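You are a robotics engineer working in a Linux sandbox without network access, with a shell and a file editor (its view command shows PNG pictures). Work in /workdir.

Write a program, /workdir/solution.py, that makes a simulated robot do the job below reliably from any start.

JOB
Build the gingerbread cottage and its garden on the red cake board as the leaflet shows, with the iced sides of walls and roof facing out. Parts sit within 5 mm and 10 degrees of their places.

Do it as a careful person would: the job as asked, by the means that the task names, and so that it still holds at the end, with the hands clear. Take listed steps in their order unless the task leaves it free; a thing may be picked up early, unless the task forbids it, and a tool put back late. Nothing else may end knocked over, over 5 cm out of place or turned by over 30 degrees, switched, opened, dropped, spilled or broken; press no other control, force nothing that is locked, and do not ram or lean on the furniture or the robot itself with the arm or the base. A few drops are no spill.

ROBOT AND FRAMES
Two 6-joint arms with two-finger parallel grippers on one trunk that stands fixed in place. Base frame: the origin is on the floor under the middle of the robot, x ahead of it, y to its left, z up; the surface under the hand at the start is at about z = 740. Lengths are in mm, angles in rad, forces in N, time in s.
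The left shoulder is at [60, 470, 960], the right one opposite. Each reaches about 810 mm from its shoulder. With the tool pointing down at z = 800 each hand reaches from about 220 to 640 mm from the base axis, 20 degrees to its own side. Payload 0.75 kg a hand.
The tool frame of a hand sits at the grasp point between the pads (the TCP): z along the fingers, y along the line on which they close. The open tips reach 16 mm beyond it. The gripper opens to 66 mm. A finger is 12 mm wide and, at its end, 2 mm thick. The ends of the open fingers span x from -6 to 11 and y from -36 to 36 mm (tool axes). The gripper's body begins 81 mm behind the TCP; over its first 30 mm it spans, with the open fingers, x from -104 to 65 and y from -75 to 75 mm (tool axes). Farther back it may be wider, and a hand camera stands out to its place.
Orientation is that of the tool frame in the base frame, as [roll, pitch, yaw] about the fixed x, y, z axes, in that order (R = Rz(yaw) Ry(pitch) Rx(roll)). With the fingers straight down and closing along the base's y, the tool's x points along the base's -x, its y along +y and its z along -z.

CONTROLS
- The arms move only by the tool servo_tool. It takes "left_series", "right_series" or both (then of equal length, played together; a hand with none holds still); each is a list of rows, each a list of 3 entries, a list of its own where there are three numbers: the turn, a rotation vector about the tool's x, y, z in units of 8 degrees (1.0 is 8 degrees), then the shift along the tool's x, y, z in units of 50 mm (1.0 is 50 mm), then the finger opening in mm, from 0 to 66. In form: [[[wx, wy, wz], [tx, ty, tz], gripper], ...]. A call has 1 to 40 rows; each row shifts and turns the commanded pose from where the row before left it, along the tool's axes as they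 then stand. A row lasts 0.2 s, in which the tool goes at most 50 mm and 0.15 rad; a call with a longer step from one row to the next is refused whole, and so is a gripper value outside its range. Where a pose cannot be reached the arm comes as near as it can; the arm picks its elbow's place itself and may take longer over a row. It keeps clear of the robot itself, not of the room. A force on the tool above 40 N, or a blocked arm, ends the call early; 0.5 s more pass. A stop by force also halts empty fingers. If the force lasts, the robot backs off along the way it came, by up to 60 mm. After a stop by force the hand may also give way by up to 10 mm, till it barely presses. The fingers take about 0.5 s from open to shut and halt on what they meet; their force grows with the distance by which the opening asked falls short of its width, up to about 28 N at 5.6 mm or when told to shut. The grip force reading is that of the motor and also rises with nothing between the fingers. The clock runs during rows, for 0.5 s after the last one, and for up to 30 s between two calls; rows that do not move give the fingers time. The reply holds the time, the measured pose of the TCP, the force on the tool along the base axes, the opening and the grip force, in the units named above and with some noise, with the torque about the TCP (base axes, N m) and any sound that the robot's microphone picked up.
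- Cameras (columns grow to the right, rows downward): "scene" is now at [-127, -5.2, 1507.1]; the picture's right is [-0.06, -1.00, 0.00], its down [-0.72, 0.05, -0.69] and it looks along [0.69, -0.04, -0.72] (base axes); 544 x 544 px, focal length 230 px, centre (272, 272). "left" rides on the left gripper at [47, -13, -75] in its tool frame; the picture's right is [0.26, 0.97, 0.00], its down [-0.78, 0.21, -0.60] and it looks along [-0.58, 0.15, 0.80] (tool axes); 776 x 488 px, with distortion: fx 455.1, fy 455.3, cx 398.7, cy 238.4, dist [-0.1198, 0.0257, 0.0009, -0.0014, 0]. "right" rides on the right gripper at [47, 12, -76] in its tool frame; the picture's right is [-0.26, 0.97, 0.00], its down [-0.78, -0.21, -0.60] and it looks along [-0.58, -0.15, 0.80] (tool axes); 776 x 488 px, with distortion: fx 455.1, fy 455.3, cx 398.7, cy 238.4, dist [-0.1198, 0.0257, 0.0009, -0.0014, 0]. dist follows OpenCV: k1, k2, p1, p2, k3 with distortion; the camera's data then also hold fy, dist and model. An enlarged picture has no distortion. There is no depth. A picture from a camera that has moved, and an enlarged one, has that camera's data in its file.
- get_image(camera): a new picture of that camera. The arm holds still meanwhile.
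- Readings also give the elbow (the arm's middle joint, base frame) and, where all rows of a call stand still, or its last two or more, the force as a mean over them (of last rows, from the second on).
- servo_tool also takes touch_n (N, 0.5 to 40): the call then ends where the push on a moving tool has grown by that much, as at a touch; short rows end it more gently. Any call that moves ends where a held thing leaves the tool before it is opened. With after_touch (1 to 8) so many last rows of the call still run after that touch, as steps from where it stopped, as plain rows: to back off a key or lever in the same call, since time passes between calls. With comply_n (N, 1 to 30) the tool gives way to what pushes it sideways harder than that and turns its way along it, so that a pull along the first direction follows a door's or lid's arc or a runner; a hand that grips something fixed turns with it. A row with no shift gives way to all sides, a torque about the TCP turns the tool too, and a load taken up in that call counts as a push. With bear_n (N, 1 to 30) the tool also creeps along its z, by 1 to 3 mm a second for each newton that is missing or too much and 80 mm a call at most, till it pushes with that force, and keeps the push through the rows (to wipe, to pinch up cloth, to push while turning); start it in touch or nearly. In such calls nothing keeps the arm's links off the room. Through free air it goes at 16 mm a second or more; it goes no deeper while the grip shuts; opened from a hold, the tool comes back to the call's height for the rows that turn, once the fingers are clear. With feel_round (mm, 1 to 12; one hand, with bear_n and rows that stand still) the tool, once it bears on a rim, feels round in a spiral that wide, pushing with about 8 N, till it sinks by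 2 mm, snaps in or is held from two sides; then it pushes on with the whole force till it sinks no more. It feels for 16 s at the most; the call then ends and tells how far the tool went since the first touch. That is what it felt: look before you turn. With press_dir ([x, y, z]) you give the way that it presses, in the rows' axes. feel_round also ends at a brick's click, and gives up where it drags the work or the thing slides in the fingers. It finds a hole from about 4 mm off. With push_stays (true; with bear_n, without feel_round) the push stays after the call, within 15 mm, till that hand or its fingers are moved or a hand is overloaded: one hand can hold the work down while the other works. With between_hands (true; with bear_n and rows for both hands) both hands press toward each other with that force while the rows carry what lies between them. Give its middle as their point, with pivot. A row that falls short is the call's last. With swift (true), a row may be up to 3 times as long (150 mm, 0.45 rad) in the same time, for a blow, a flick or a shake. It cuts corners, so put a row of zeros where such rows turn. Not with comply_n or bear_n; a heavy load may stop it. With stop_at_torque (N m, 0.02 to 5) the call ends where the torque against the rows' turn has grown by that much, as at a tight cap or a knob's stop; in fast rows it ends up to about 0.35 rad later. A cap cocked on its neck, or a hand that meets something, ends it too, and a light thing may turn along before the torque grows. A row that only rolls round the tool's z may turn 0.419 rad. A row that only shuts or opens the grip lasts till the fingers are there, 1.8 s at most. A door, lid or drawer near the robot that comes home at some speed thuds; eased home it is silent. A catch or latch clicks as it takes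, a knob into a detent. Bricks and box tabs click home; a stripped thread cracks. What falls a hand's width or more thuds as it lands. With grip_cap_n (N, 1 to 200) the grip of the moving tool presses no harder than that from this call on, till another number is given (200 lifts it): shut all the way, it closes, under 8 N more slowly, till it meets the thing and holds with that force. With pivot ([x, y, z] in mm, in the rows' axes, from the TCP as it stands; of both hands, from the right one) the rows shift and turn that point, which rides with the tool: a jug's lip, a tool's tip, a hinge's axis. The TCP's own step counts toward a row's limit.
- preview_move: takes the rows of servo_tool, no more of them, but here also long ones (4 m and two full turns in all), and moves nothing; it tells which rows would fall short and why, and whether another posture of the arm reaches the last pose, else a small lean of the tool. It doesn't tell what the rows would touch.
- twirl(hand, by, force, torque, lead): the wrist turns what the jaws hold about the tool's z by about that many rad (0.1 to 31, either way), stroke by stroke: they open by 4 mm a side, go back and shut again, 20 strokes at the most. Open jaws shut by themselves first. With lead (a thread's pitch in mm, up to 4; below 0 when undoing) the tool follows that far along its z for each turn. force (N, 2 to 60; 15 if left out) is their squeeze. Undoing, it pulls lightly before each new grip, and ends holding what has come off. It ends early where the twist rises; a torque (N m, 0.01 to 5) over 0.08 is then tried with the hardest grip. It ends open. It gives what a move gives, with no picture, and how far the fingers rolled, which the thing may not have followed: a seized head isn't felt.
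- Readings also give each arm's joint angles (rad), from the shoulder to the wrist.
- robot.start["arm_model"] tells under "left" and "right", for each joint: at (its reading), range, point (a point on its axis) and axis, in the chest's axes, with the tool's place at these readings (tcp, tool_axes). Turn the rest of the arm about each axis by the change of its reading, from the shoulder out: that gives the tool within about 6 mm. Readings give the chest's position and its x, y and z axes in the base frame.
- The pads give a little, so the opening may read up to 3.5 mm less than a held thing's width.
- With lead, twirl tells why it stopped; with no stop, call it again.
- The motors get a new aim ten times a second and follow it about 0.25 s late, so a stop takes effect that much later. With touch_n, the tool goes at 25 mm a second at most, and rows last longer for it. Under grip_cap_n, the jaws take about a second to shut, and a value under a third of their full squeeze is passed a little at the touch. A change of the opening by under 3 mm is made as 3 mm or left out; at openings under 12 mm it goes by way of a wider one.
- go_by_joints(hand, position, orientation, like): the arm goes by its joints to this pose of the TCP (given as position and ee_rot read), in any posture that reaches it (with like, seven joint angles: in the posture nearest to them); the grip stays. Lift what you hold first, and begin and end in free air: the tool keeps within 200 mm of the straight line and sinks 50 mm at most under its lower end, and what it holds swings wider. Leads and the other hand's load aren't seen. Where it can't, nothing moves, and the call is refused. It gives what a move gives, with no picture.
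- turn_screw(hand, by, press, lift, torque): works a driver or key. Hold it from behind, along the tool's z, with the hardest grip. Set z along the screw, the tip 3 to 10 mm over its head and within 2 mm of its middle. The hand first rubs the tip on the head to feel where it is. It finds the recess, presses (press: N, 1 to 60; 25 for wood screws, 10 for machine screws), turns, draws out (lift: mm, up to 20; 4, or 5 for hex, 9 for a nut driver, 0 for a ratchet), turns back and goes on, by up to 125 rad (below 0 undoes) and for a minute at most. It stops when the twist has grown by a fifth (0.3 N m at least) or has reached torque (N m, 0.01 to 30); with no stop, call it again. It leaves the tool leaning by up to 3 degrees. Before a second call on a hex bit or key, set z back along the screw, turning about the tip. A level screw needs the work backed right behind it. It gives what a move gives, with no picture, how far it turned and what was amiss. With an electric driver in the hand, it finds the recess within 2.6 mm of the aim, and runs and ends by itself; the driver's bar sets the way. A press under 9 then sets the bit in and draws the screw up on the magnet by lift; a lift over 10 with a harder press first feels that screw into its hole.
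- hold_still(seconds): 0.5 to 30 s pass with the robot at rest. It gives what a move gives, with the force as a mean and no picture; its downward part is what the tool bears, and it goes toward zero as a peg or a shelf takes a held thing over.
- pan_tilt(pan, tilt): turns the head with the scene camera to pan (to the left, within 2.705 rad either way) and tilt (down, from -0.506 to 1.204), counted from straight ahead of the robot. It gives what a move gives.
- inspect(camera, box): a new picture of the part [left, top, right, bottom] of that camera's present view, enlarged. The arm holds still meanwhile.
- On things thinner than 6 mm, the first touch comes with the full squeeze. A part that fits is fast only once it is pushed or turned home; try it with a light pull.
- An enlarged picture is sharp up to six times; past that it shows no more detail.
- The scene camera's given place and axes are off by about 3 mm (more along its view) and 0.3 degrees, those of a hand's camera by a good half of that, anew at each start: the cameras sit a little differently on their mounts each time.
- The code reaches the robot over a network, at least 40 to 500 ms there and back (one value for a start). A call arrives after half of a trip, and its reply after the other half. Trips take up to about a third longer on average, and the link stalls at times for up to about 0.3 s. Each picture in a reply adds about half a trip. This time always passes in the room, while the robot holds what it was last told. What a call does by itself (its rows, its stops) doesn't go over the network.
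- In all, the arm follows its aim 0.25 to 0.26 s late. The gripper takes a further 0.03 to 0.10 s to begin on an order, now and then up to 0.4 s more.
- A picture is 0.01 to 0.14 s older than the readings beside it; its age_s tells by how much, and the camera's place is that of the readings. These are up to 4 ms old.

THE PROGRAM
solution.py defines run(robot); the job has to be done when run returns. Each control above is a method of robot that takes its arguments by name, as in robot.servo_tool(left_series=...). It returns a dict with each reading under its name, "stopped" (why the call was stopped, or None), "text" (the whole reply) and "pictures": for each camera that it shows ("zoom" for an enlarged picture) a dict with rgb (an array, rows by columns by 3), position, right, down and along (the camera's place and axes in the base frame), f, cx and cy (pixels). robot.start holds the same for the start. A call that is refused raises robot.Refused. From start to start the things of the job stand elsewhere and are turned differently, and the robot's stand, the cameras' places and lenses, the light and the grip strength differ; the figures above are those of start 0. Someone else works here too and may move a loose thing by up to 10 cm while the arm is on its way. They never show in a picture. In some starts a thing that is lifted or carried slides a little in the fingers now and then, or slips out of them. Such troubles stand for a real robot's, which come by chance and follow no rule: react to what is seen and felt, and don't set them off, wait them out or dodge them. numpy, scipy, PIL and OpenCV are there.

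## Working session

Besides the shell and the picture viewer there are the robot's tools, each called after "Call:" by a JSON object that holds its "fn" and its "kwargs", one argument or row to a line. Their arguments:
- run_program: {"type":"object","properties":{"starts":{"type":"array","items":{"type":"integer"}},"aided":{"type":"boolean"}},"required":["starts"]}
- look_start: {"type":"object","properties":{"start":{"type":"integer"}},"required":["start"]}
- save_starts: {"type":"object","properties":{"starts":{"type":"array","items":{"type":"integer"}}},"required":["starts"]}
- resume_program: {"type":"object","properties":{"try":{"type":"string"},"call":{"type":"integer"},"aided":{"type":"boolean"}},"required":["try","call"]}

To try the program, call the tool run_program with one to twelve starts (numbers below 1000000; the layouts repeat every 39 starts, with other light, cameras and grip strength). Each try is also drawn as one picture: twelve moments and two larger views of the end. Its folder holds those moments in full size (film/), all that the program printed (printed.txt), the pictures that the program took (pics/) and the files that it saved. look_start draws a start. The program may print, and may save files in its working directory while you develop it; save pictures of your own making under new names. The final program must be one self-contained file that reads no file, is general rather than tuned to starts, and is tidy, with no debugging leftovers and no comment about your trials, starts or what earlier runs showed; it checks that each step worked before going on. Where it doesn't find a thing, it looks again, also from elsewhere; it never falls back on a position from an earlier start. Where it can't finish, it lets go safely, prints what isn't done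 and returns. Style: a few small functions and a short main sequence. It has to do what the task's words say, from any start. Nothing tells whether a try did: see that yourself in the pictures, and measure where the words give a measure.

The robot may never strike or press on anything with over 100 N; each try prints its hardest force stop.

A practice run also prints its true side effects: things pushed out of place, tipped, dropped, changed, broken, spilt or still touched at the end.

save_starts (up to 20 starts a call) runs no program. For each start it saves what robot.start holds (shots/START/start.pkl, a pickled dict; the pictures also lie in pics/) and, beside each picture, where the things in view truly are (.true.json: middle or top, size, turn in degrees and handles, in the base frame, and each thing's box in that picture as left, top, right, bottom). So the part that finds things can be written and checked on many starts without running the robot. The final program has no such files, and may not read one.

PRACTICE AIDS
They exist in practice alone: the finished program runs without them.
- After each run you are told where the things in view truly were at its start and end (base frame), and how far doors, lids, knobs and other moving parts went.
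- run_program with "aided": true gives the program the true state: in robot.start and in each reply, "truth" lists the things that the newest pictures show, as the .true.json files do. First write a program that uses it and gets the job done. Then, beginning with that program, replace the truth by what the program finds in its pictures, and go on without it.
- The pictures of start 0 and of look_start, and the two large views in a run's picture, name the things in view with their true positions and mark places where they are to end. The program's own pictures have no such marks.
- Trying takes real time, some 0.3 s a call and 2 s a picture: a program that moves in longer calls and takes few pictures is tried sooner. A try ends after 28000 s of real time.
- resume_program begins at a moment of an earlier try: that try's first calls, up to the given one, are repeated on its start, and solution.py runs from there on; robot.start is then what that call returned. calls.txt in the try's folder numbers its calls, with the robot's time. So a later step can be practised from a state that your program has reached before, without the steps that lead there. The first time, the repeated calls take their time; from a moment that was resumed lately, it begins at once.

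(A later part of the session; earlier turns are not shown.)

```bash
cd /workdir && cat src/f_bench.py
```

```text
# ---------------------------------------------------------------- the table and what is on it

ON_TABLE = np.array([1, 1, 0.01, 0.01, 0.01, 0.35])
RESTING = np.array([1.5, 1.5, 1, 2, 2, 2])
SIGHT = 105


def plates(table):
    """The cake board, the rack and the tray, each with the rings or the holder by which it can be drawn."""
    board, rack, tray = board_shape(), rack_shape(), tray_shape()
    return [Part(name, shape, grasps, Site(table, np.eye(4), 0), leeway=2 * ON_TABLE) for name, shape, grasps in (
        ('board', board, handles([RING_PLACES[2] @ shift(y=-30)], 42)),
        ('rack', rack, handles(RACK_SLOTS[:2], 18)),
        ('tray', tray, handles([TRAY_RINGS[1] @ shift(y=25)], 33)))]


def batch(name, shape, grasping, sites, holders=(), edges=(), spares=(), **more):
    """Parts of one kind, one for each site. Those without a holder to start in have to be found."""
    grasps = grasping(shape, *edges)
    parts = [Part(name, shape, grasps, site, [*spares, *holders], **more) for site in sites]
    for part, holder in zip(parts, holders):
        part.parent, part.local = holder.parent, holder.local
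    return parts


def sites(plate, places, stroke=0, **more):
    return [Site(plate, place, stroke, **more) for place in places]


def cottage(board, rack):
    """The parts of the cottage, in the leaflet's order."""
    sides, ends = HOUSE @ turn(Z, [180, 0]), HOUSE @ turn(Z, [-90, 90]) @ shift(y=-45)
    slopes = sides @ shift(z=PEAK) @ turn(X, SLOPE - 90) @ shift(y=-3, z=-91.7)
    slots = [Site(rack, place, depth) for place, depth in zip(RACK_SLOTS, RACK_DEPTHS)]
    walls = batch('side wall', wall_shape(), cookie_grasps, sites(board, sides @ shift(y=-45), 9), slots[:2],
                  edges=(56.8, (42, 50, 58), 16.3, 3.5))
    front, back = sites(board, ends, 66, bearers=walls)
    edges = (56.8, (10, 17, 24), 16.3, 3.5)
    gables = (batch('door gable', gable_shape(True), cookie_grasps, [front], slots[4:5], edges)
              + batch('window gable', gable_shape(False), cookie_grasps, [back], slots[5:], edges))
    door = batch('door', door_shape(), cookie_grasps, sites(board, [DOOR_PLACE], 11.5), sites(rack, [RACK_DOOR], 12.8),
                 edges=(0, (10, 22), 24, 14), spares=sites(board, FENCE_PLACES, 11.5), alike=2)
    roofs = batch('roof panel', roof_shape(), cookie_grasps, sites(board, slopes, 10, way_out=-Y, bearers=gables),
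                  slots[2:4], edges=(57.3, [47.7], 15.5, 4.5))
    ridge = sites(board, [HOUSE @ shift(z=PEAK - 4.8) @ ACROSS], 12, bearers=roofs)
    chimney = batch('chimney', chimney_shape(), chimney_grasps, ridge, sites(rack, [RACK_CHIMNEY], 6), alike=2)
    return walls + gables + door + roofs + chimney


def garden(board, tray):
    """The parts of the garden, in the leaflet's order."""
    slots, beds = sites(board, FENCE_PLACES, 11.5), sites(board, RING_PLACES, 5.5, play=0.8)
    cones, rings = sites(tray, TRAY_CONES, 16.3, play=0.7), sites(tray, TRAY_RINGS, 4.2, play=0.8)
    headings = turn(Z, np.arange(0, 360, 30))
    lollipop_rests = headings @ shift(20, 0, 10.4) @ turn(Y, 81) @ shift(z=-52.5)
    gumdrop_rests = [shift(), *headings @ shift(z=8.6) @ turn(Y, 92) @ shift(z=-10)]
    return (batch('tree', tree_shape(), cookie_grasps, sites(board, TREE_PLACES, 12), sites(tray, TRAY_TREES[::-1], 12.5),
                  edges=(0, [8], 18, 14), spares=slots, alike=2)
            + batch('lollipop', lollipop_shape(), lollipop_grasps, sites(board, LOLLIPOP_PLACES, 16.3, play=0.7),
                    spares=cones, rests=lollipop_rests, alike=18)
            + batch('fence', fence_shape(), cookie_grasps, slots, sites(tray, TRAY_FENCES[::-1], 12.5),
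                    edges=(0, (10, 20), 54, 11), spares=slots, alike=2)
            + batch('purple gumdrop', gumdrop_shape(PURPLE), gumdrop_grasps, beds[:2], spares=rings,
                    rests=gumdrop_rests, alike=18)
            + batch('yellow gumdrop', gumdrop_shape(YELLOW), gumdrop_grasps, beds[2:], spares=rings,
                    rests=gumdrop_rests, alike=18))


class Bench:
    """The robot and its model of the table."""

    def __init__(self, robot):
        self.troubles = Setback, robot.Refused
        self.hands = left, right = Hand(robot, 'left'), Hand(robot, 'right')
        left.other, right.other = right, left
        self.eye = Camera(robot, 'scene', None, camera_pose(robot.start['pictures']['scene']))
        self.table = Body('table')
        self.board, self.rack, self.tray = self.plates = plates(self.table)
        self.fixtures = [Body('trunk', Shape(box(60, 180, -600, 600, 825, 835, DARK), 12), sharp=False),
                         Body('leaflet', leaflet_shape(), sharp=False)]
        self.parts = cottage(self.board, self.rack) + garden(self.board, self.tray)

    def bodies(self, *left_out):
        """All that has been found, but for these bodies."""
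        arms = [piece for hand in self.hands if hand not in left_out for piece in hand.pieces()]
        things = [thing for thing in self.plates + self.parts if thing.parent and self.holder(thing) not in left_out]
        return arms + [thing for thing in things if thing not in left_out] + self.fixtures

    def holder(self, part):
        return next((hand for hand in self.hands if hand.load is part), None)

    def is_free(self, site):
        resting = [part for part in self.parts if part.parent and not self.holder(part)]
        return all(norm((part.centre - site.pose[:3, 3])[:2]) > 25 for part in resting)

    def clearings(self, part, obstacles):
        """Sites on the barest spot of the tray, one for each pose in which a part can rest there."""
        spots = level(list(itertools.product(range(-110, 111, 10), range(-90, 91, 10))), 0)
        tall = obstacles.tree.data[obstacles.tree.data[:, 2] > TABLE + PLATE + 6]
        rooms, _ = cKDTree(tall[:, :2]).query(apply(self.tray.pose, spots)[:, :2])
        spot = spots[rooms.clip(max=part.shape.radius + 25).argmax()]
        return [Site(self.tray, shift(*spot) @ rest, 0, rest[2, :3], play=4) for rest in part.rests]

    def plan(self, part, site, least=2.5):
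        """The best way to get a part to a site, or else to a stopover on the way there."""
        hand, obstacles = self.holder(part), Obstacles(self.bodies(part, *self.hands))
        planner = Planner(part, self.hands, obstacles, self.board.centre * (1, 0.5, 1) + (-65, 0, 50), least)
        leg = partial(planner.from_hold, hand) if hand else partial(planner.from_rest, planner.starts(part.pose, way_out(part)))
        stops = [*filter(self.is_free, part.stopovers), *self.clearings(part, obstacles)]
        plan, end = leg(site), site
        total = plan.cost
        for stop in stops:
            if total > DETOUR + (1 if part.is_round else 4) and (first := leg(stop)).cost < total:
                cost = first.cost + planner.onward(stop, site, stops)
                if cost < total:
                    plan, end, total = first, stop, cost
        if np.isfinite(total):
            return plan, end
        if least < 0:
            raise Setback(f'no way to bring the {part.name} to its place')
        return self.plan(part, site, least - 1)

    def handle(self, plate, goal):
        """The best hold by which to slide a plate to a goal."""
        obstacles, grasps = Obstacles(self.bodies(plate, *self.hands)), plate.grasps
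        costs = [access(hand, plate.pose[None], grasps, LIFT * Z, obstacles, 2.5)[0] + hand.strain(goal @ grasps.tools)
                 for hand in self.hands]
        plan = cheapest(map(grasps.plan, self.hands, costs))
        if not np.isfinite(plan.cost):
            raise Setback(f'no hold on the {plate.name}')
        return plan.hold

    def travel(self, hand, tool, attempts=3):
        goal = hand.angles_for(tool)
        try:
            if abs(goal - hand.angles).max() > 0.06:
                hand.follow(route(hand, goal, Obstacles(self.bodies(hand))), pace=38)
        except Shortfall:
            if attempts == 1:
                raise
            self.travel(hand, tool, attempts - 1)

    def park(self, *hands):
        for hand in hands:
            self.travel(hand, frame(-Z, -X, SHOULDER[hand.side] + (240, 0, 50)))

    def find_plate(self, plate):
        view = self.eye.snap(plate.centre, 200)
        if careful_fit([view], self.bodies(), {plate: 10 * ON_TABLE}, plate).support(plate) < DOUBTFUL:
            raise Setback(f'the {plate.name} is not to be seen')
        return view

    def survey(self):
        """Finds the board by its colour and the two plates beside it, and lines up the head's camera."""
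        self.park(*self.hands)
        view = self.eye.snap((480, 0, TABLE), 450)
        spots = view.spots(patches(colour_map(view, self.fixtures[:1], RED))[0], view.depths(self.fixtures[:1]) - 14)
        middle = np.append((spots.min(0) + spots.max(0))[:2] / 2, TABLE + PLATE)
        for plate, side in zip(self.plates, (0, 1, -1)):
            plate.put(shift(*middle + side * 287 * Y - abs(side) * 10 * X), self.table)
        self.fixtures[1].local = shift(*middle)
        views = [self.find_plate(plate) for plate in self.plates]
        Fit(views, self.bodies(), {self.eye: (3, 3, 5, 0.3, 0.3, 0.3)} | dict.fromkeys(self.plates, 3 * ON_TABLE), rough=())
        for plate in self.plates:
            plate.site.local = plate.local

    def calibrate(self, hand):
        """Finds an arm's bias and how its camera sits."""
        self.travel(hand, frame(-Z, -X, SHOULDER[hand.side] * (0, 0.4, 1) + (self.board.centre[0] - 150) * X))
        views = [self.eye.snap(hand.fingers[0].centre, SIGHT), hand.camera.snap(hand.pose[:3, 3], SIGHT)]
        for doubt in (3, 1):
            careful_fit(views, self.bodies(), {hand: doubt * BIAS_SIGMA, hand.camera: (1.5, 1.5, 1.5, 0.05, 0.05, 0.05)},
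                        hand.fingers[0])
        self.park(hand)

    def snaps(self, body, hands):
        radius = max(body.shape.radius, SIGHT)
        return [camera.snap(body.centre, radius) for camera in [self.eye] + [hand.camera for hand in hands]]

    def look(self, part, hands):
        """Fits the hands, the part and what lies round it to new pictures."""
        holder, wobble = self.holder(part), 3 if part.is_round else p('wob', 0.5)
        if holder and not part.is_round:
            holder.level_load()
        free = {hand: hand.doubt * BIAS_SIGMA for hand in hands}
        free |= {holder.pinch: (2, 0.3, 2, wobble, 3, wobble)} if holder else {part: part.leeway}
        near = {body: 0.3 * RESTING for body in part.site.bearers if norm(body.centre - part.centre) < 150}
        near |= {plate: 0.5 * ON_TABLE for plate in self.plates if 0 < norm(plate.centre - part.centre) < 190}
        fit = careful_fit(self.snaps(part, hands), self.bodies(), free, part, near)
        for hand in hands:
            hand.doubt = 0.3
        return fit

    def viewpoint(self, hand, part, clear_of=()):
        """The pose of a free hand in which its camera adds most to what the head sees of a part."""
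        centre, obstacles = part.centre, Obstacles([*self.bodies(hand), *clear_of])
        ways = RANDOM.normal(size=(6000, 3))
        ways[:, 2] = abs(ways[:, 2]) + 0.4
        eyes = centre + unit(ways) * RANDOM.uniform(240, 420, (6000, 1))
        tools = frame(centre - eyes, RANDOM.normal(size=eyes.shape), eyes) @ inv(hand.camera.local)
        strains = hand.strain(tools)
        tools = tools[np.argsort(strains + RANDOM.random(6000))[:min(np.isfinite(strains).sum(), 80)]]
        points, margins = hand.hull(tools, np.full(len(tools), WIDE_OPEN))
        tools = tools[obstacles.room(points[:, ::4], margins[::4], 45) >= 45][:20]
        free, blurs = {part: np.full(6, 3.0), hand: BIAS_SIGMA}, []
        for tool in tools:
            hand.show(joints_for(hand.side, tool), WIDE_OPEN)
            views = [camera.foresee(centre, SIGHT) for camera in (self.eye, hand.camera)]
            rates = np.concatenate([Outline(view, self.bodies(), 4).rates(free) for view in views])
            blurs.append(np.diag(inv(rates.T @ rates + np.eye(12)))[:6].sum())
        hand.show(hand.angles, hand.opening)
        return tools[np.argmin(blurs)] if blurs else None

    def watch(self, part, foreseen=None):
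        """Brings a free hand's camera to bear on a part, as it will be with its holder in the foreseen pose.

        Gives the hands that see it.
        """
        holder, clear_of = self.holder(part), []
        hand = holder.other if holder else min(self.hands, key=lambda hand: norm(SHOULDER[hand.side] - part.centre))
        if foreseen is not None:
            clear_of = [Body(piece.name, piece.shape, None, piece.pose) for piece in holder.pieces()]
            holder.show(holder.angles_for(foreseen), holder.opening)
        tool = self.viewpoint(hand, part, clear_of)
        hand.other.show(hand.other.angles, hand.other.opening)
        if tool is not None:
            if not holder:
                self.park(hand.other)
            hand.grip(WIDE_OPEN)
            self.travel(hand, tool)
        return [hand] * (tool is not None) + [holder] * bool(holder)

    def views_of_table(self):
        """Pictures of the whole table, from the head first and then from the hands."""
        self.park(*self.hands)
        yield self.eye.snap(self.board.site.pose[:3, 3], 450)
        for plate in self.plates:
            for hand in self.watch(plate):
                self.look(plate, [hand])
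                yield hand.camera.snap(plate.centre, 300)

    def sightings(self, part, view):
        """Spots on the table where a view shows a part's colour that the model doesn't account for."""
        depths = view.depths(self.bodies(part)) - 0.6 * part.shape.radius
        found = [view.spots(patch, depths).mean(0) for patch in patches(colour_map(view, self.bodies(part), part.shape.colour))]
        return [spot for spot in found if (abs(spot - self.board.site.pose[:3, 3] + 45 * X) < (235, 550, 130)).all()][:3]

    def lies_on(self, plate, points, margin=-3):
        return (abs(apply(inv(plate.pose), points)[..., :2]) < plate.shape.edges.max((0, 1))[:2] + margin).all(-1)

    def steadiness(self, part):
        """Favours poses in which a part lies low and doesn't sink into what is under it."""
        points = apply(part.pose, part.shape.cloud)
        floor = TABLE + PLATE * np.any([self.lies_on(plate, points) for plate in self.plates], 0)
        height = apply(part.pose, part.shape.heart)[2] - TABLE + (floor - points[:, 2]).max().clip(0)
        return np.exp(-height / p('kk', 16))

    def recognise(self, part, views, spot, former):
        """Gives a part the pose near a spot that suits the views best, and tells its support."""
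        heart, pivot = shift(*part.shape.heart), Body('pivot')
        silhouette = Silhouette(views, self.bodies(part), part.shape)
        found, starts, fits = silhouette.guesses(spot), [former @ heart], []
        for guess in [frame(Z, found[0, :3, 0], found[0, :3, 3]), *found]:
            distances, degrees = gap(guess @ part.turns[:, None], np.array(starts))
            if len(starts) < 30 and ((distances > 8) | (degrees > 22)).all():
                starts.append(guess)
        part.parent, part.local = pivot, inv(heart)
        hands = {view.camera.parent: 0.3 * BIAS_SIGMA for view in views[1:]}
        before = snapshot(hands)
        for pivot.local in starts:
            restore(before)
            fit = Fit(views, self.bodies(), {pivot: (2, 2, 2, 6, 6, 6)}, hands, rough=(8, 4)[part.is_round:])
            cover = silhouette.cover(pivot.local[None], 0.7)[0]
            fits.append((max(fit.evidence(part), 0.1) * cover * self.steadiness(part), fit))
        best = max(fits, key=lambda pair: pair[0])[1]
        restore(best.state)
        return best.support(part)

    def identify(self, part, spot):
        """Looks at a spot from two sides, and tells whether the part is there."""
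        holder, former, parent = self.holder(part), part.pose, part.parent
        if norm(part.centre - spot) > 30:
            part.put(shift(*spot - part.shape.middle), self.table)
        try:
            hands = self.watch(part)
            views = self.snaps(part, hands)
            careful_fit(views, self.bodies(part), {hand: hand.doubt * BIAS_SIGMA for hand in hands}, self.board)
            if self.recognise(part, views, spot, former) < 0.45:
                return False
            bases = [plate for plate in self.plates if self.lies_on(plate, apply(part.pose, part.shape.heart))]
            former, parent = part.pose, holder.pinch if holder else (bases + [self.table])[0]
            return True
        finally:
            part.put(former, parent)

    def find(self, part):
        """Makes sure of where a part is: where it was thought to be, or else anywhere on the table."""
        holders = [hand for hand in self.hands if hand.load is part]

        def is_seen():
            return self.look(part, holders).support(part) > DOUBTFUL

        if part.parent and is_seen():
            return
        if part.parent and not holders:
            self.park(*self.hands)
            for plate in self.plates:
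                self.find_plate(plate)
        if part.parent and (is_seen() or self.identify(part, part.centre)):
            return
        if not holders:
            part.parent = None
            for view in self.views_of_table():
                if any(self.identify(part, spot) for spot in self.sightings(part, view)):
                    return
        raise Setback(f'the {part.name} is not to be found')
```

```bash
cd /workdir && cat src/g_skills.py
```

```text
# ---------------------------------------------------------------- skills

IN_REACH = 440
RACK_FEET = 6


def foot(part, site):
    """The points of a part that go into a site first."""
    heights = part.shape.cloud @ site.way_out
    return thinned(part.shape.cloud[heights < heights.min() + 5], 6)


def misfit(part, site):
    """How high each point of a part's foot is over its seat, and how far the foot is off its way in."""
    points = foot(part, site)
    offsets = apply(inv(upright_seat(part, site)) @ part.pose, points) - points
    heights = offsets @ site.way_out
    return heights, norm(offsets - np.outer(heights, site.way_out), axis=1).max()


def upright_seat(part, site, height=0):
    """The pose at this height over a seat; a round part keeps its turn about its own axis."""
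    seat = site.seat(height)
    return frame(seat[:3, 2], part.pose[:3, 0], seat[:3, 3]) if part.is_round else seat


def tool_over(site, part, hand, height):
    return upright_seat(part, site, height) @ inv(part.pose) @ hand.pose


def is_seated(bench, part, site):
    middle = shift() if part.is_round else shift(*part.shape.middle)
    distances, degrees = gap(site.pose @ part.turns @ middle, part.pose @ middle)
    aligned = part.pose[2, 2] > 0.98 if part.is_round else degrees.min() < 8.5
    return part.parent is not None and not bench.holder(part) and distances.min() < 4 and aligned


def see(bench, part, hands):
    if bench.look(part, hands).support(part) < DOUBTFUL:
        raise Setback(f'the {part.name} is not where it was thought to be')


def close_on(bench, part, hold, onlookers=()):
    """Brings open fingers round a part by sight and shuts them."""
    hand, play = hold.hand, min((hold.opening - hold.width) / 4, 2)
    hand.hold = hold
    hand.grip(hold.opening)
    bench.travel(hand, part.pose @ hold.tool @ shift(z=-STANDOFF))
    standoff = hand.pose
    try:
        for back in (22, *((14, 12) if play < 2 else ()), 0, 0, 0):
            see(bench, part, [hand, *onlookers])
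            distance, degrees = gap(hand.pose @ shift(*PAD), part.pose @ hold.tool @ shift(*PAD))
            if distance < play and degrees < 4:
                break
            hand.home_in(part.pose @ hold.tool @ shift(z=-back))
        hand.grip(0)
        if not hold.width - 4 < hand.opening < hold.width + 3:
            raise Setback(f'the fingers missed the {part.name}')
    except Setback:
        hand.grip(hold.opening)
        hand.steer(standoff)
        raise


def take(bench, part, hold, onlookers=()):
    close_on(bench, part, hold, onlookers)
    hand = hold.hand
    hand.load, hand.pinch.local = part, shift(*PAD)
    part.put(hand.pose @ inv(hold.tool), hand.pinch)


def let_go(hand):
    """Opens the fingers and draws them away."""
    hand.load = None
    hand.grip(hand.hold.opening)
    hand.steer(hand.pose @ shift(z=-STANDOFF))


def pick_up(bench, part, hold):
    lift, part.home = way_out(part), (part.parent, part.local)
    take(bench, part, hold)
    hold.hand.steer(shift(*lift) @ hold.hand.pose)


def hand_over(bench, part, meeting, hold):
    giver = hold.hand.other
    bench.travel(giver, meeting)
    see(bench, part, [giver])
    take(bench, part, hold, [giver])
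    let_go(giver)


def line_up(bench, part, hand, site, hands):
    """Brings a part's foot just over the mouth of a site, and tells whether it is near enough to go on."""
    for above in (12, 6, 4, 4, 4, 4, 4):
        points = apply(inv(hand.pose) @ part.pose, foot(part, site))
        hand.home_in(tool_over(site, part, hand, site.stroke + above), points, site.pose[:3, :3] @ site.way_out)
        see(bench, part, hands)
        heights, aside = misfit(part, site)
        if aside < site.play and heights.mean() < site.stroke + 8:
            break
    return aside < site.play + 2


def dip(bench, part, hand, site, hands):
    """Lines a stick up and dips it into its bore by the shoulder alone, so that it strays only along a known arc."""
    swing = np.eye(6)[1] / 1000
    rise = (tool_pose(hand.side, hand.angles - swing) @ inv(hand.pose) @ part.pose - part.pose)[:3, 3]
    mouth = Site(site.parent, site.local @ shift(z=site.stroke - 1.5), 1.5, unit(rise) @ site.pose[:3, :3], site.play)
    line_up(bench, part, hand, mouth, hands)
    hand.follow([hand.angles + swing * (misfit(part, mouth)[0].mean() + 4) / norm(rise)], pace=4)
    see(bench, part, hands)
    heights, aside = misfit(part, site)
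    return heights.mean() < site.stroke - 1 and aside < 2.5


def lower(bench, part, hand, site, hands):
    """Lowers a part in steps, with a look and a correction at each. Tells whether it got deep enough to settle."""
    (heights, aside), stalls = misfit(part, site), 0
    while (heights.mean() > 2 or heights.max() > 4.5) and stalls < 3 and aside < 4:
        before = heights.mean()
        height = max(before - (6 if stalls else 22), -1)
        hand.steer(tool_over(site, part, hand, height), pace=5)
        see(bench, part, hands)
        heights, aside = misfit(part, site)
        if heights.mean() > min(height + 4, before - 2):
            stalls += 3 if heights.mean() > site.stroke - 1.5 else 1
    return aside < 4 and heights.max() <= np.clip(0.55 * site.stroke, 4.5, 7)


def enter(bench, part, hand, site, hands):
    """Gets a held part from over a site down into it, and starts afresh where it catches."""
    sag, step = hand.sag, (bench, part, hand, site, hands)
    for _ in range(3):
        if (dip if site.play < 0.75 else line_up)(*step) and lower(*step):
            return
        hand.unwind(sag)
    raise Setback(f'the {part.name} has caught on its way in')


def ease_in(bench, part, hand, site):
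    """Sets a held part into a site by sight and lets go."""
    bench.travel(hand, site.seat(site.stroke + HOVER) @ inv(part.pose) @ hand.pose)
    hands = bench.watch(part, tool_over(site, part, hand, site.stroke / 2))
    try:
        see(bench, part, hands)
        enter(bench, part, hand, site, hands)
    except Setback:
        hand.steer(tool_over(site, part, hand, site.stroke + HOVER))
        raise
    part.put(part.pose, site.parent)
    let_go(hand)
    see(bench, part, hands)


def set_down(bench, hand):
    """Lays a held part as low as it will lie on a bare spot of the tray."""
    part, obstacles = hand.load, Obstacles(bench.bodies(hand))
    held, spots = inv(hand.pose) @ part.pose, bench.tray.centre + RANDOM.uniform(-90, 90, (8000, 3))
    tools, load = pose(Rotation.random(len(spots), RANDOM).as_matrix(), spots), apply(held, thinned(part.shape.cloud, 9))
    tools[:, 2, 3] += TABLE + PLATE + 2 - apply(tools, load)[..., 2].min(1)
    costs = hand.strain(tools) + hand.strain(shift(z=LIFT) @ tools) + apply(tools @ held, [part.shape.middle])[:, 0, 2] / 8
    for tool in tools[np.argsort(costs)[:np.isfinite(costs).sum()]]:
        if obstacles.room(apply(shift(z=6) @ tool, load), 0) > 6 and obstacles.room(*hand.hull(tool, hand.hold.opening)) > 1:
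            bench.travel(hand, shift(z=LIFT) @ tool)
            hand.steer(tool, pace=5)
            part.put(part.pose, bench.tray)
            return let_go(hand)


def notice_losses(bench):
    """Fingers that have shut fully have lost their part. It is first looked for where it came from."""
    for hand in bench.hands:
        if hand.load and hand.opening < 1.5:
            if hand.load.rides_on(hand):
                hand.load.parent, hand.load.local = hand.load.home
            hand.load = None
            hand.steer(shift(z=30) @ hand.pose)


def advance(bench, part, site):
    """Takes a part one stage nearer to a site."""
    holder = bench.holder(part)
    plan, site = bench.plan(part, site)
    bench.park(plan.hold.hand.other)
    if not holder:
        return pick_up(bench, part, plan.hold)
    part.put(holder.pose @ inv(plan.hold.tool), holder.pinch)
    return hand_over(bench, part, plan.meeting, plan.taker) if plan.taker else ease_in(bench, part, holder, site)


@contextmanager
def retrying(bench):
    try:
        yield
    except bench.troubles as trouble:
        print(f'Setback: {trouble}.')


def install(bench, part, site):
    """Works on a part till it is seen to sit in a site."""
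    for _ in range(25):
        with retrying(bench):
            notice_losses(bench)
            bench.find(part)
            if is_seated(bench, part, site):
                return
            advance(bench, part, site)
    raise Setback(f'the {part.name} could not be set in its place')


def drag(bench, plate, goal, lift):
    """Slides a plate by a handle, and bears its front up by the lift meanwhile."""
    hold = bench.handle(plate, goal)
    hand = hold.hand
    bench.park(hand.other)
    close_on(bench, plate, hold)
    start, sag, end = hand.pose, hand.sag, goal @ inv(plate.pose) @ hand.pose
    try:
        for tool in [start] * 3 * bool(lift) + list(straight(start, end, int(gap(start, end)[0] / 25) + 3)[1:]):
            hand.steer(shift(z=lift) @ tool, pace=6)
        hand.steer(end, pace=6)
        hand.unwind(sag)
    finally:
        plate.local = shift(*(hand.pose - start)[:2, 3]) @ plate.local
        let_go(hand)


def clear_way(bench, plate, goal):
    """Puts up the loose parts that a plate would meet on its way to a goal."""
    ways = np.linspace(0, (goal - plate.pose)[:3, 3], 10)
    for part in bench.parts:
        if part.parent is bench.table and bench.lies_on(plate, part.centre - ways, part.shape.radius + 5).any():
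            install(bench, part, next(filter(bench.is_free, part.stopovers), part.site))


def slide(bench, plate, goal, lift=0):
    """Slides a plate over the table to a goal."""
    for _ in range(6):
        with retrying(bench):
            bench.park(*bench.hands)
            bench.find_plate(plate)
            if gap(plate.pose, goal)[0] < 25:
                return
            clear_way(bench, plate, goal)
            drag(bench, plate, goal, lift)
    print(f'The {plate.name} would not slide to its place.')


def draw_near(bench, plate):
    slide(bench, plate, shift(min(IN_REACH - plate.pose[0, 3], 0)) @ plate.pose)


def build(bench):
    """Follows the leaflet. The board and the rack are drawn near for the work and put back before its end."""
    def install_all(parts):
        for part in parts:
            install(bench, part, part.site)

    for part in bench.parts:
        with retrying(bench):
            bench.find(part)
    draw_near(bench, bench.board)
    install_all(bench.parts[:2])
    draw_near(bench, bench.rack)
    install_all(bench.parts[2:-2])
    slide(bench, bench.rack, bench.rack.site.pose, lift=RACK_FEET)
    slide(bench, bench.board, bench.board.site.pose)
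    install_all(bench.parts[-2:])
    with retrying(bench):
        bench.park(*bench.hands)
    install_all(part for part in bench.parts if not any(part in other.site.bearers for other in bench.parts))


def finish(bench):
    """Empties and parks the hands, and tells what isn't done."""
    for hand in bench.hands:
        with suppress(*bench.troubles):
            if hand.load:
                set_down(bench, hand)
        with suppress(*bench.troubles):
            bench.park(hand)
    missing = [part.name for part in bench.parts if not is_seated(bench, part, part.site)]
    print('Not in place: ' + ', '.join(missing) + '.' if missing else 'All parts are in their places.')


def run(robot):
    bench = Bench(robot)
    try:
        bench.survey()
        for hand in bench.hands:
            bench.calibrate(hand)
        build(bench)
    except bench.troubles as trouble:
        print(f'Stopped: {trouble}.')
    finish(bench)
```

```bash
cd /workdir && cat src/c_vision.py
```

```text
# ---------------------------------------------------------------- the model and its pictures

SURE, DOUBTFUL = 0.52, 0.33


class Body:
    """A thing in the model; local is its pose in its parent's frame."""

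    def __init__(self, name, shape=None, parent=None, local=np.eye(4), sharp=True):
        self.name, self.shape, self.parent, self.local, self.sharp = name, shape, parent, local, sharp

    @property
    def pose(self):
        return self.parent.pose @ self.local if self.parent else self.local

    @property
    def centre(self):
        return apply(self.pose, self.shape.middle)

    def put(self, where, parent):
        self.parent, self.local = parent, inv(parent.pose) @ where if parent else where

    def rides_on(self, other):
        return self is other or (self.parent is not None and self.parent.rides_on(other))

    def twists(self):
        """The body's six freedoms in its own frame, as rows of (shift, turn)."""
        return np.diag([1, 1, 1] + [np.radians(1)] * 3)

    def nudge(self, step):
        self.local = self.local @ pose(Rotation.from_rotvec(np.radians(step[3:])).as_matrix(), step[:3])


def tones(rgb):
    """Brightness and two hues, on a log scale so that their steps ignore the light."""
    mix = np.array([[1, 1, 1], [3, -3, 0], [0, 3, -3]], np.float32) / 3
    return cv2.GaussianBlur(cv2.transform(np.log(rgb + np.float32(25)), mix), (0, 0), 0.9)


def near_clipped(edges, face, near=5.0):
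    """Cuts the faces' edges at a plane just ahead of the camera."""
    behind = edges[:, :, 2] < near
    cut = behind[:, 0] != behind[:, 1]
    a, b = edges[cut, 0], edges[cut, 1]
    crossings = a + (b - a) * ((near - a[:, 2]) / (b[:, 2] - a[:, 2]))[:, None]
    stubs = np.stack([np.where(behind[cut, :1], b, a), crossings], 1)
    whole = ~behind.any(1)
    return (np.concatenate([edges[whole], stubs, crossings.reshape(-1, 2, 3)]),
            np.concatenate([face[whole], face[cut], face[cut][::2]]))


def runs(starts, counts):
    """For ranges of integers: which range each member belongs to, and the members."""
    which = np.repeat(np.arange(len(counts)), counts)
    return which, np.arange(len(which)) + (starts - np.cumsum(counts) + counts)[which]


def rasterise(corners, face, planes, width, height):
    """The nearest face at each pixel, as nearness * 2 ** 16 + its number + 1."""
    (u0, v0), (u1, v1) = corners.transpose(1, 2, 0)
    top, bottom = np.ceil(np.sort([v0, v1], 0) - 0.5).clip(0, height).astype(int)
    edge, row = runs(top, bottom - top)
    column = np.ceil(u0[edge] + (row + 0.5 - v0[edge]) * (u1 - u0)[edge] / (v1 - v0)[edge] - 0.5)
    crossings = np.sort((face[edge] * height + row) * (width + 1) + column.clip(0, width).astype(int))
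    line, first = np.divmod(crossings[::2], width + 1)
    span, column = runs(first, crossings[1::2] - crossings[::2])
    face, row = np.divmod(line, height)
    a, b, c = planes[face].T * 1e9
    nearness = (a[span] * column + (a / 2 + b * (row + 0.5) + c)[span]).astype(int)
    keys = np.zeros(height * width, int)
    np.maximum.at(keys, (row * width)[span] + column, (nearness << 16) + (face + 1)[span])
    return keys.reshape(height, width)


class View:
    """A picture together with the body of the camera that took it."""

    def __init__(self, camera, picture):
        self.camera, self.rgb = camera, picture['rgb']
        self.focal, self.centre = picture['f'], np.array([picture['cx'], picture['cy']])
        self.size = np.array(self.rgb.shape[1::-1]) // 8 * 8
        self.rgb = self.rgb[:self.size[1], :self.size[0]]

    def pixels(self, points):
        local = apply(inv(self.camera.pose), points)
        return local[..., :2] / local[..., 2:] * self.focal + self.centre

    def rays(self, pixels):
        """Directions to these pixels, one unit long along the camera's axis."""
        slopes = (np.asarray(pixels, float) - self.centre) / self.focal
        return np.concatenate([slopes, np.ones_like(slopes[..., :1])], -1) @ self.camera.pose[:3, :3].T

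    def spots(self, pixels, depths):
        return self.camera.pose[:3, 3] + self.rays(pixels + 0.5) * depths[pixels[..., 1], pixels[..., 0], None]

    def may_show(self, body):
        corners = self.rays([(0, 0), (self.size[0], 0), self.size, (0, self.size[1])])
        walls = unit(np.cross(corners, np.roll(corners, -1, 0)))
        return (walls @ (body.centre - self.camera.pose[:3, 3])).min() > -body.shape.radius

    def render(self, bodies, scale):
        """The model as this camera sees it: depth keys, and each face's colour and owner."""
        seen_from = inv(self.camera.pose)
        edges, faces, planes, colours, owners = [], [], [], [[WOOD]], [-1]
        for number, body in enumerate(bodies):
            shape, world = body.shape, body.pose
            local = seen_from @ world
            normals = shape.normals @ local[:3, :3].T
            offsets = (normals * apply(local, shape.anchors)).sum(1)
            front = (offsets < -1e-3)[shape.face]
            edges.append(apply(local, shape.edges[front]))
            faces.append(shape.face[front] + len(owners) - 1)
            planes.append(normals / np.minimum(offsets, -1e-3)[:, None])
            colours.append(shape.colours * (1 - p('shade', 0.3) * (shape.colour != DARK) * (1 - shape.normals @ world[2, :3]))[:, None])
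            owners += [number] * len(normals)
        edges, faces = near_clipped(np.concatenate(edges), np.concatenate(faces))
        focal, (cx, cy) = self.focal / scale, self.centre / scale
        planes = np.concatenate(planes) @ np.array([[1, 0, -cx], [0, 1, -cy], [0, 0, focal]]) / focal
        keys = rasterise(edges[..., :2] / edges[..., 2:] * focal + (cx, cy), faces, planes, *self.size // scale)
        return keys, np.concatenate(colours).astype(np.float32), np.array(owners)

    def depths(self, bodies):
        """At each pixel, how far along the camera's axis the model or else the table lies."""
        falls = -self.rays(np.indices(self.size).T + 0.5)[..., 2].clip(max=-0.01)
        return np.minimum(1e9 / (self.render(bodies, 1)[0] >> 16).clip(1), (self.camera.pose[2, 3] - TABLE) / falls)


def camera_pose(picture):
    return frame(picture['along'], np.array(picture['right']), picture['position'])


class Camera(Body):
    """Takes enlarged pictures of a ball of space."""

    def __init__(self, robot, name, parent, local):
        super().__init__(name, None, parent, local)
        self.robot, self.whole = robot, View(self, robot.start['pictures'][name])

    def box(self, centre, radius):
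        depth = max(apply(inv(self.pose), centre)[2], 1)
        size, half = self.whole.size, max(radius * self.whole.focal / depth, 20)
        half = np.minimum(half * size / size[1], size / 2)
        middle = self.whole.pixels(centre).clip(half, size - half)
        return np.concatenate([middle - half, middle + half])

    def snap(self, centre, radius):
        reply = self.robot.inspect(camera=self.name, box=self.box(centre, radius).tolist())
        return View(self, reply['pictures']['zoom'])

    def foresee(self, centre, radius):
        """The view that snap would give, without its picture."""
        box = self.box(centre, radius)
        zoom = self.whole.size[0] / (box[2] - box[0])
        cx, cy = (self.whole.centre - box[:2]) * zoom
        return View(self, {'rgb': self.whole.rgb, 'f': self.whole.focal * zoom, 'cx': cx, 'cy': cy})


class Outline:
    """Points on the model's visible edges in one view, to be matched with its picture."""

    def __init__(self, view, bodies, scale, most=260):
        bodies = [body for body in bodies if view.may_show(body)] or bodies
        keys, colours, owners = view.render(bodies, scale // 2)
        size = tuple(view.size // scale)
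        drawn = cv2.resize(colours[keys & 0xFFFF], size, interpolation=cv2.INTER_AREA)
        self.drawn = tones(drawn)
        self.real = tones(cv2.resize(view.rgb, size, interpolation=cv2.INTER_AREA))
        nearest = cv2.dilate(keys.astype(float), np.ones((5, 5)))[::2, ::2].astype(int)
        slopes = np.stack(np.gradient(self.drawn, axis=(1, 0)), 2)
        owner = owners[nearest & 0xFFFF]
        on_edge = (slopes ** 2).sum((2, 3)) > 0.05 ** 2
        on_edge &= cv2.morphologyEx((keys & 0xFFFF).astype(np.uint16), cv2.MORPH_GRADIENT,
                                    np.ones((2, 2)))[1::2, 1::2] > 0
        on_edge &= np.array([body.sharp for body in bodies] + [False])[owner]
        on_edge[:4], on_edge[-4:], on_edge[:, :4], on_edge[:, -4:] = False, False, False, False
        rows, columns = np.nonzero(on_edge)
        crowd = np.bincount(owner[rows, columns], minlength=1)[owner[rows, columns]]
        keep = RANDOM.random(len(rows)) * crowd < most * np.sqrt(crowd / most).clip(1)
        rows, columns = rows[keep], columns[keep]
        self.view, self.bodies, self.scale, self.owner = view, bodies, scale, owner[rows, columns]
        self.spots = np.column_stack([columns, rows]).astype(np.float32)
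        self.slopes = slopes[rows, columns]
        self.normals = np.linalg.eigh(self.slopes @ self.slopes.swapaxes(1, 2))[1][..., 1]
        self.depths = 1e9 / (nearest[rows, columns] >> 16)

    def flow(self, free):
        """How far each point moves in the picture for one sigma of each freedom."""
        camera = self.view.camera.pose
        rays = self.view.rays((self.spots + 0.5) * self.scale)
        points, slopes = camera[:3, 3] + rays * self.depths[:, None], rays @ camera[:3, :2]
        columns = []
        for node, sigma in free.items():
            rides = np.array([body.rides_on(node) for body in self.bodies], float)[self.owner]
            rides -= self.view.camera.rides_on(node)
            twists, at = node.twists() * np.array(sigma)[:, None], node.pose
            motion = twists[:, :3] + np.cross(twists[:, 3:], apply(inv(at), points)[:, None])
            motion = motion @ (at[:3, :3].T @ camera[:3, :3]) * (rides / self.depths)[:, None, None]
            columns.append(motion[..., :2] - motion[..., 2:] * slopes[:, None])
        return np.concatenate(columns, 1) * self.view.focal / self.scale

    def rates(self, free):
        """The part of the flow that goes across the edges."""
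        return np.einsum('nkd,nd->nk', self.flow(free), self.normals)

    def profiles(self, image, reach):
        line = self.spots[:, None] + np.arange(-reach, reach + 1, dtype=np.float32)[:, None] * self.normals[:, None]
        return np.diff(cv2.remap(image, line, None, cv2.INTER_LINEAR, borderMode=cv2.BORDER_REPLICATE), axis=1)

    def likeness(self, reach):
        """For each point and each shift across its edge, the match from -1 to 1."""
        if not len(self.spots):
            return np.zeros((0, 2 * reach + 1))
        drawn = self.profiles(self.drawn, 3) * np.hanning(8)[1:-1, None]
        real = np.lib.stride_tricks.sliding_window_view(self.profiles(self.real, reach + 3), 6, 1)
        real = real * np.hanning(8)[1:-1]
        return (2 * np.einsum('nkc,nsck->ns', drawn, real)
                / ((drawn ** 2).sum((1, 2))[:, None] + (real ** 2).sum((2, 3)) + 0.002))

    def scorer(self, flow):
        """A function that rates many trial steps by the edges that they bring into line."""
        flow = flow.astype(np.float32)
        moving = np.nonzero(abs(flow).max((1, 2)) > 0.02)[0]
        use = moving[::len(moving) // 250 + 1]
        real = np.stack(np.gradient(self.real, axis=(1, 0)), 2).reshape(*self.real.shape[:2], 6)
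        real, drawn = np.pad(real, ((1, 1), (1, 1), (0, 0))), self.slopes[use].reshape(-1, 6)
        limit, power = np.array(real.shape[1::-1]) - 1, (drawn ** 2).sum(1) + 0.001

        def score(steps):
            spots = self.spots[use] + np.tensordot(steps.astype(np.float32), flow[use], (1, 1)) + 1.5
            spots = spots.clip(0, limit).astype(int)
            found = real.reshape(-1, 6).take(spots[..., 1] * real.shape[1] + spots[..., 0], 0)
            match = 2 * np.einsum('knc,nc->kn', found, drawn) / (np.einsum('knc,knc->kn', found, found) + power)
            return (match.clip(0) ** 2).sum(1) * len(moving) / max(len(use), 1)
        return score


def rough_step(outlines, free, offset):
    """Searches the freedoms of each body in turn, widely at first and then round the best trials."""
    step = np.zeros(len(offset))
    flows = [outline.flow(free) for outline in outlines]
    for k in range(len(free)):
        own, scorers = slice(6 * k, 6 * k + 6), []
        for outline, flow in zip(outlines, flows):
            scorers.append(outline.scorer(flow[:, own]))
        best = np.zeros((1, 6))
        for width, count in ((1.2, 700), (0.4, 250), (0.2, 200), (0.1, 150), (0.05, 100)):
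            trials = best[np.arange(count) % len(best)]
            trials = np.vstack([best, trials + width * RANDOM.normal(size=(count, 6))])
            merit = sum(score(trials) for score in scorers) - 0.5 * ((trials + offset[own]) ** 2).sum(1)
            best = trials[np.argsort(-merit)[:count // 30]]
        step[own] = best[0]
        for outline, flow in zip(outlines, flows):
            outline.spots = outline.spots + np.tensordot(flow[:, own], best[0], (1, 0)).astype(np.float32)
    return step


def fine_step(outlines, free, offset, reach):
    """Robust least squares on the edges' shifts. Gives the step and each point's match."""
    rates = np.concatenate([o.rates(free) for o in outlines])
    curves = np.concatenate([o.likeness(reach) for o in outlines])
    slack = np.concatenate([0.6 * o.view.focal / o.scale / o.depths for o in outlines])
    shifts, rows, step = np.arange(-reach, reach + 1), np.arange(len(rates)), np.zeros(len(offset))
    for window in np.hypot.outer(np.geomspace(reach / 1.5, 0.7, 7), slack):
        expected = rates @ step
        peak = (curves - 0.15 * ((shifts[:, None] - expected) / (window + 1)).T ** 2)[:, 1:-1].argmax(1) + 1
        before, match, after = (curves[rows, peak + d] for d in (-1, 0, 1))
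        found = shifts[peak] + ((after - before) / (2 * (2 * match - before - after).clip(0.02))).clip(-1, 1)
        match = match * np.exp(-0.5 * ((found - expected) / (1.3 * window)) ** 2)
        weights = (match - 0.3).clip(0) / (1 + slack ** 2 / 2)
        information = rates.T * weights @ rates + np.eye(len(step))
        step = np.linalg.solve(information, rates.T @ (weights * found) - offset)
    return step, match


class Fit:
    """Moves the free bodies, each within its six sigmas, till the model matches the views."""

    def __init__(self, views, bodies, sought, steady={}, rough=(8, 4)):
        self.views, self.free = views, sought | steady
        self.sigmas = np.concatenate(list(self.free.values()))
        self.offset = np.zeros(len(self.sigmas))
        for scale in rough:
            self.advance(rough_step([Outline(v, bodies, scale) for v in views], sought, self.offset))
        for scale, reach in ((4, 5), (2, 5), (2, 3)):
            outlines = [Outline(v, bodies, scale) for v in views]
            step, self.matches = fine_step(outlines, self.free, self.offset, reach)
            self.advance(step)
        self.matched, self.state = self.matches > 0.55, snapshot(self.free)
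        self.owners = np.concatenate([np.array(o.bodies)[o.owner] for o in outlines])
        self.sources = np.concatenate([[o.view] * len(o.owner) for o in outlines])

    def advance(self, step):
        self.offset += step
        for node, part in zip(self.free, (step * self.sigmas).reshape(-1, 6)):
            node.nudge(part)

    def support(self, body):
        """The share of a body's visible edges that the pictures bear out."""
        own = self.owners == body
        return self.matched[own].sum() / (own.sum() + 10)

    def evidence(self, body):
        return (self.matches[self.owners == body] - 0.5).sum()

    def agreement(self, *views):
        own = np.any([self.sources == view for view in views], 0)
        return (self.matched[own].sum() + 30) / (own.sum() + 50)

    def trust(self, body):
        return min([self.support(body)] + [self.agreement(view) for view in self.views])


def snapshot(nodes):
    return {node: dict(vars(node)) for node in nodes}


def restore(state):
    for node, values in state.items():
        vars(node).update(values)
        node.nudge(np.zeros(6))


def careful_fit(views, bodies, sought, subject, steady={}):
    """Fits, and searches again more widely as long as the pictures don't bear the result out."""
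    start, fits = snapshot(sought | steady), []
    for width in (1, 2, 3, 4):
        restore(start)
        fits.append(Fit(views, bodies, {node: width * np.array(sigma) for node, sigma in sought.items()}, steady))
        if fits[-1].trust(subject) > SURE:
            break
    best = max(fits, key=lambda fit: fit.trust(subject) + fit.agreement(*views) + 0.12 * (fit is fits[0]))
    restore(best.state)
    return best


def colour_map(view, bodies, colour):
    """For each pixel, from -1 to 1, how much better this colour explains it than the model or another colour does."""
    keys, colours, _ = view.render(bodies, 1)
    real, light = tones(view.rgb), view.rgb.mean(2, np.float32, keepdims=True)

    def misfit(paint):
        paint = np.float32(paint)
        return (real - tones(paint * light / paint.mean(-1, keepdims=True)))[..., 1:]

    rivals = {WHITE, WOOD, PINK, PURPLE, YELLOW, RED} - {colour, RED if colour == CHERRY else colour}
    drawn, own, *others = [misfit(paint) for paint in (colours[keys & 0xFFFF], colour, *rivals)]
    own, *others = norm(np.array([own, drawn, *others]) - np.median(drawn, (0, 1)), axis=3)
    return ((np.min(others, 0) - own) / 0.06).clip(-1, 1)


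def patches(image):
    """The pixels of each patch in a colour map, the largest patch first."""
    mask = cv2.morphologyEx(np.uint8(image > 0.3), cv2.MORPH_OPEN, np.ones((3, 3)))
    count, labels = cv2.connectedComponents(cv2.dilate(mask, np.ones((3, 3))))
    return sorted((np.argwhere(labels == k)[:, ::-1] for k in range(1, count)), key=len, reverse=True)


class Silhouette:
    """Rates poses of a shape's heart by how much of its main colour and of white it covers in the views."""

    def __init__(self, views, bodies, shape):
        points, face = shape.skin
        self.views, self.points, self.normals = views, points - shape.heart, shape.normals[face]
        self.scatter = 8 + shape.radius / 2
        self.white = (shape.colours[face] == WHITE).all(1).astype(int)
        self.maps = [np.stack([colour_map(view, bodies, colour) for colour in (shape.colour, WHITE)]) for view in views]
        self.depths = [view.depths(bodies) for view in views]

    def cover(self, poses, rigour=1):
        """The rigour tells how much other colours count against a pose."""
        total = 0
        for view, maps, depths in zip(self.views, self.maps, self.depths):
            local = inv(view.camera.pose) @ poses
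            points = apply(local, self.points)
            pixels = (points[..., :2] / points[..., 2:] * view.focal + view.centre).clip(0, view.size - 1).astype(int)
            columns, rows = np.moveaxis(pixels, 2, 0)
            facing = (-unit(local[:, None, :3, 3]) @ local[:, :3, :3] @ self.normals.T)[:, 0].clip(0)
            seen = points[..., 2] < depths[rows, columns] + 2
            total += (facing * seen * maps[self.white, rows, columns].clip(-rigour)).mean(1)
        return total

    def guesses(self, spot, count=160):
        """Poses near a spot that cover the colours well, the best first."""
        poses = pose(Rotation.random(20 * count, RANDOM).as_matrix(), spot + RANDOM.normal(size=(20 * count, 3)) * self.scatter)
        poses = poses[np.argsort(-self.cover(poses, 0))[:count]]
        for rigour, reach in ((0.1, 1), (0.4, 0.6), (0.7, 0.3)):
            merits = self.cover(poses, rigour)
            for width in np.geomspace(reach, reach / 4, 50):
                steps = RANDOM.normal(size=(2, count, 3)) * width * RANDOM.random((2, count, 1))
                trials = poses @ pose(Rotation.from_rotvec(steps[0]).as_matrix(), 12 * steps[1])
                trials[merits < 0.5 * merits.max(), :3, 3] = poses[merits.argmax(), :3, 3]
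                rivals = self.cover(trials, rigour)
                poses[rivals > merits], merits = trials[rivals > merits], np.maximum(merits, rivals)
        return poses[np.argsort(-merits)[:(merits > 0.75 * merits.max()).sum() + 1]]
```

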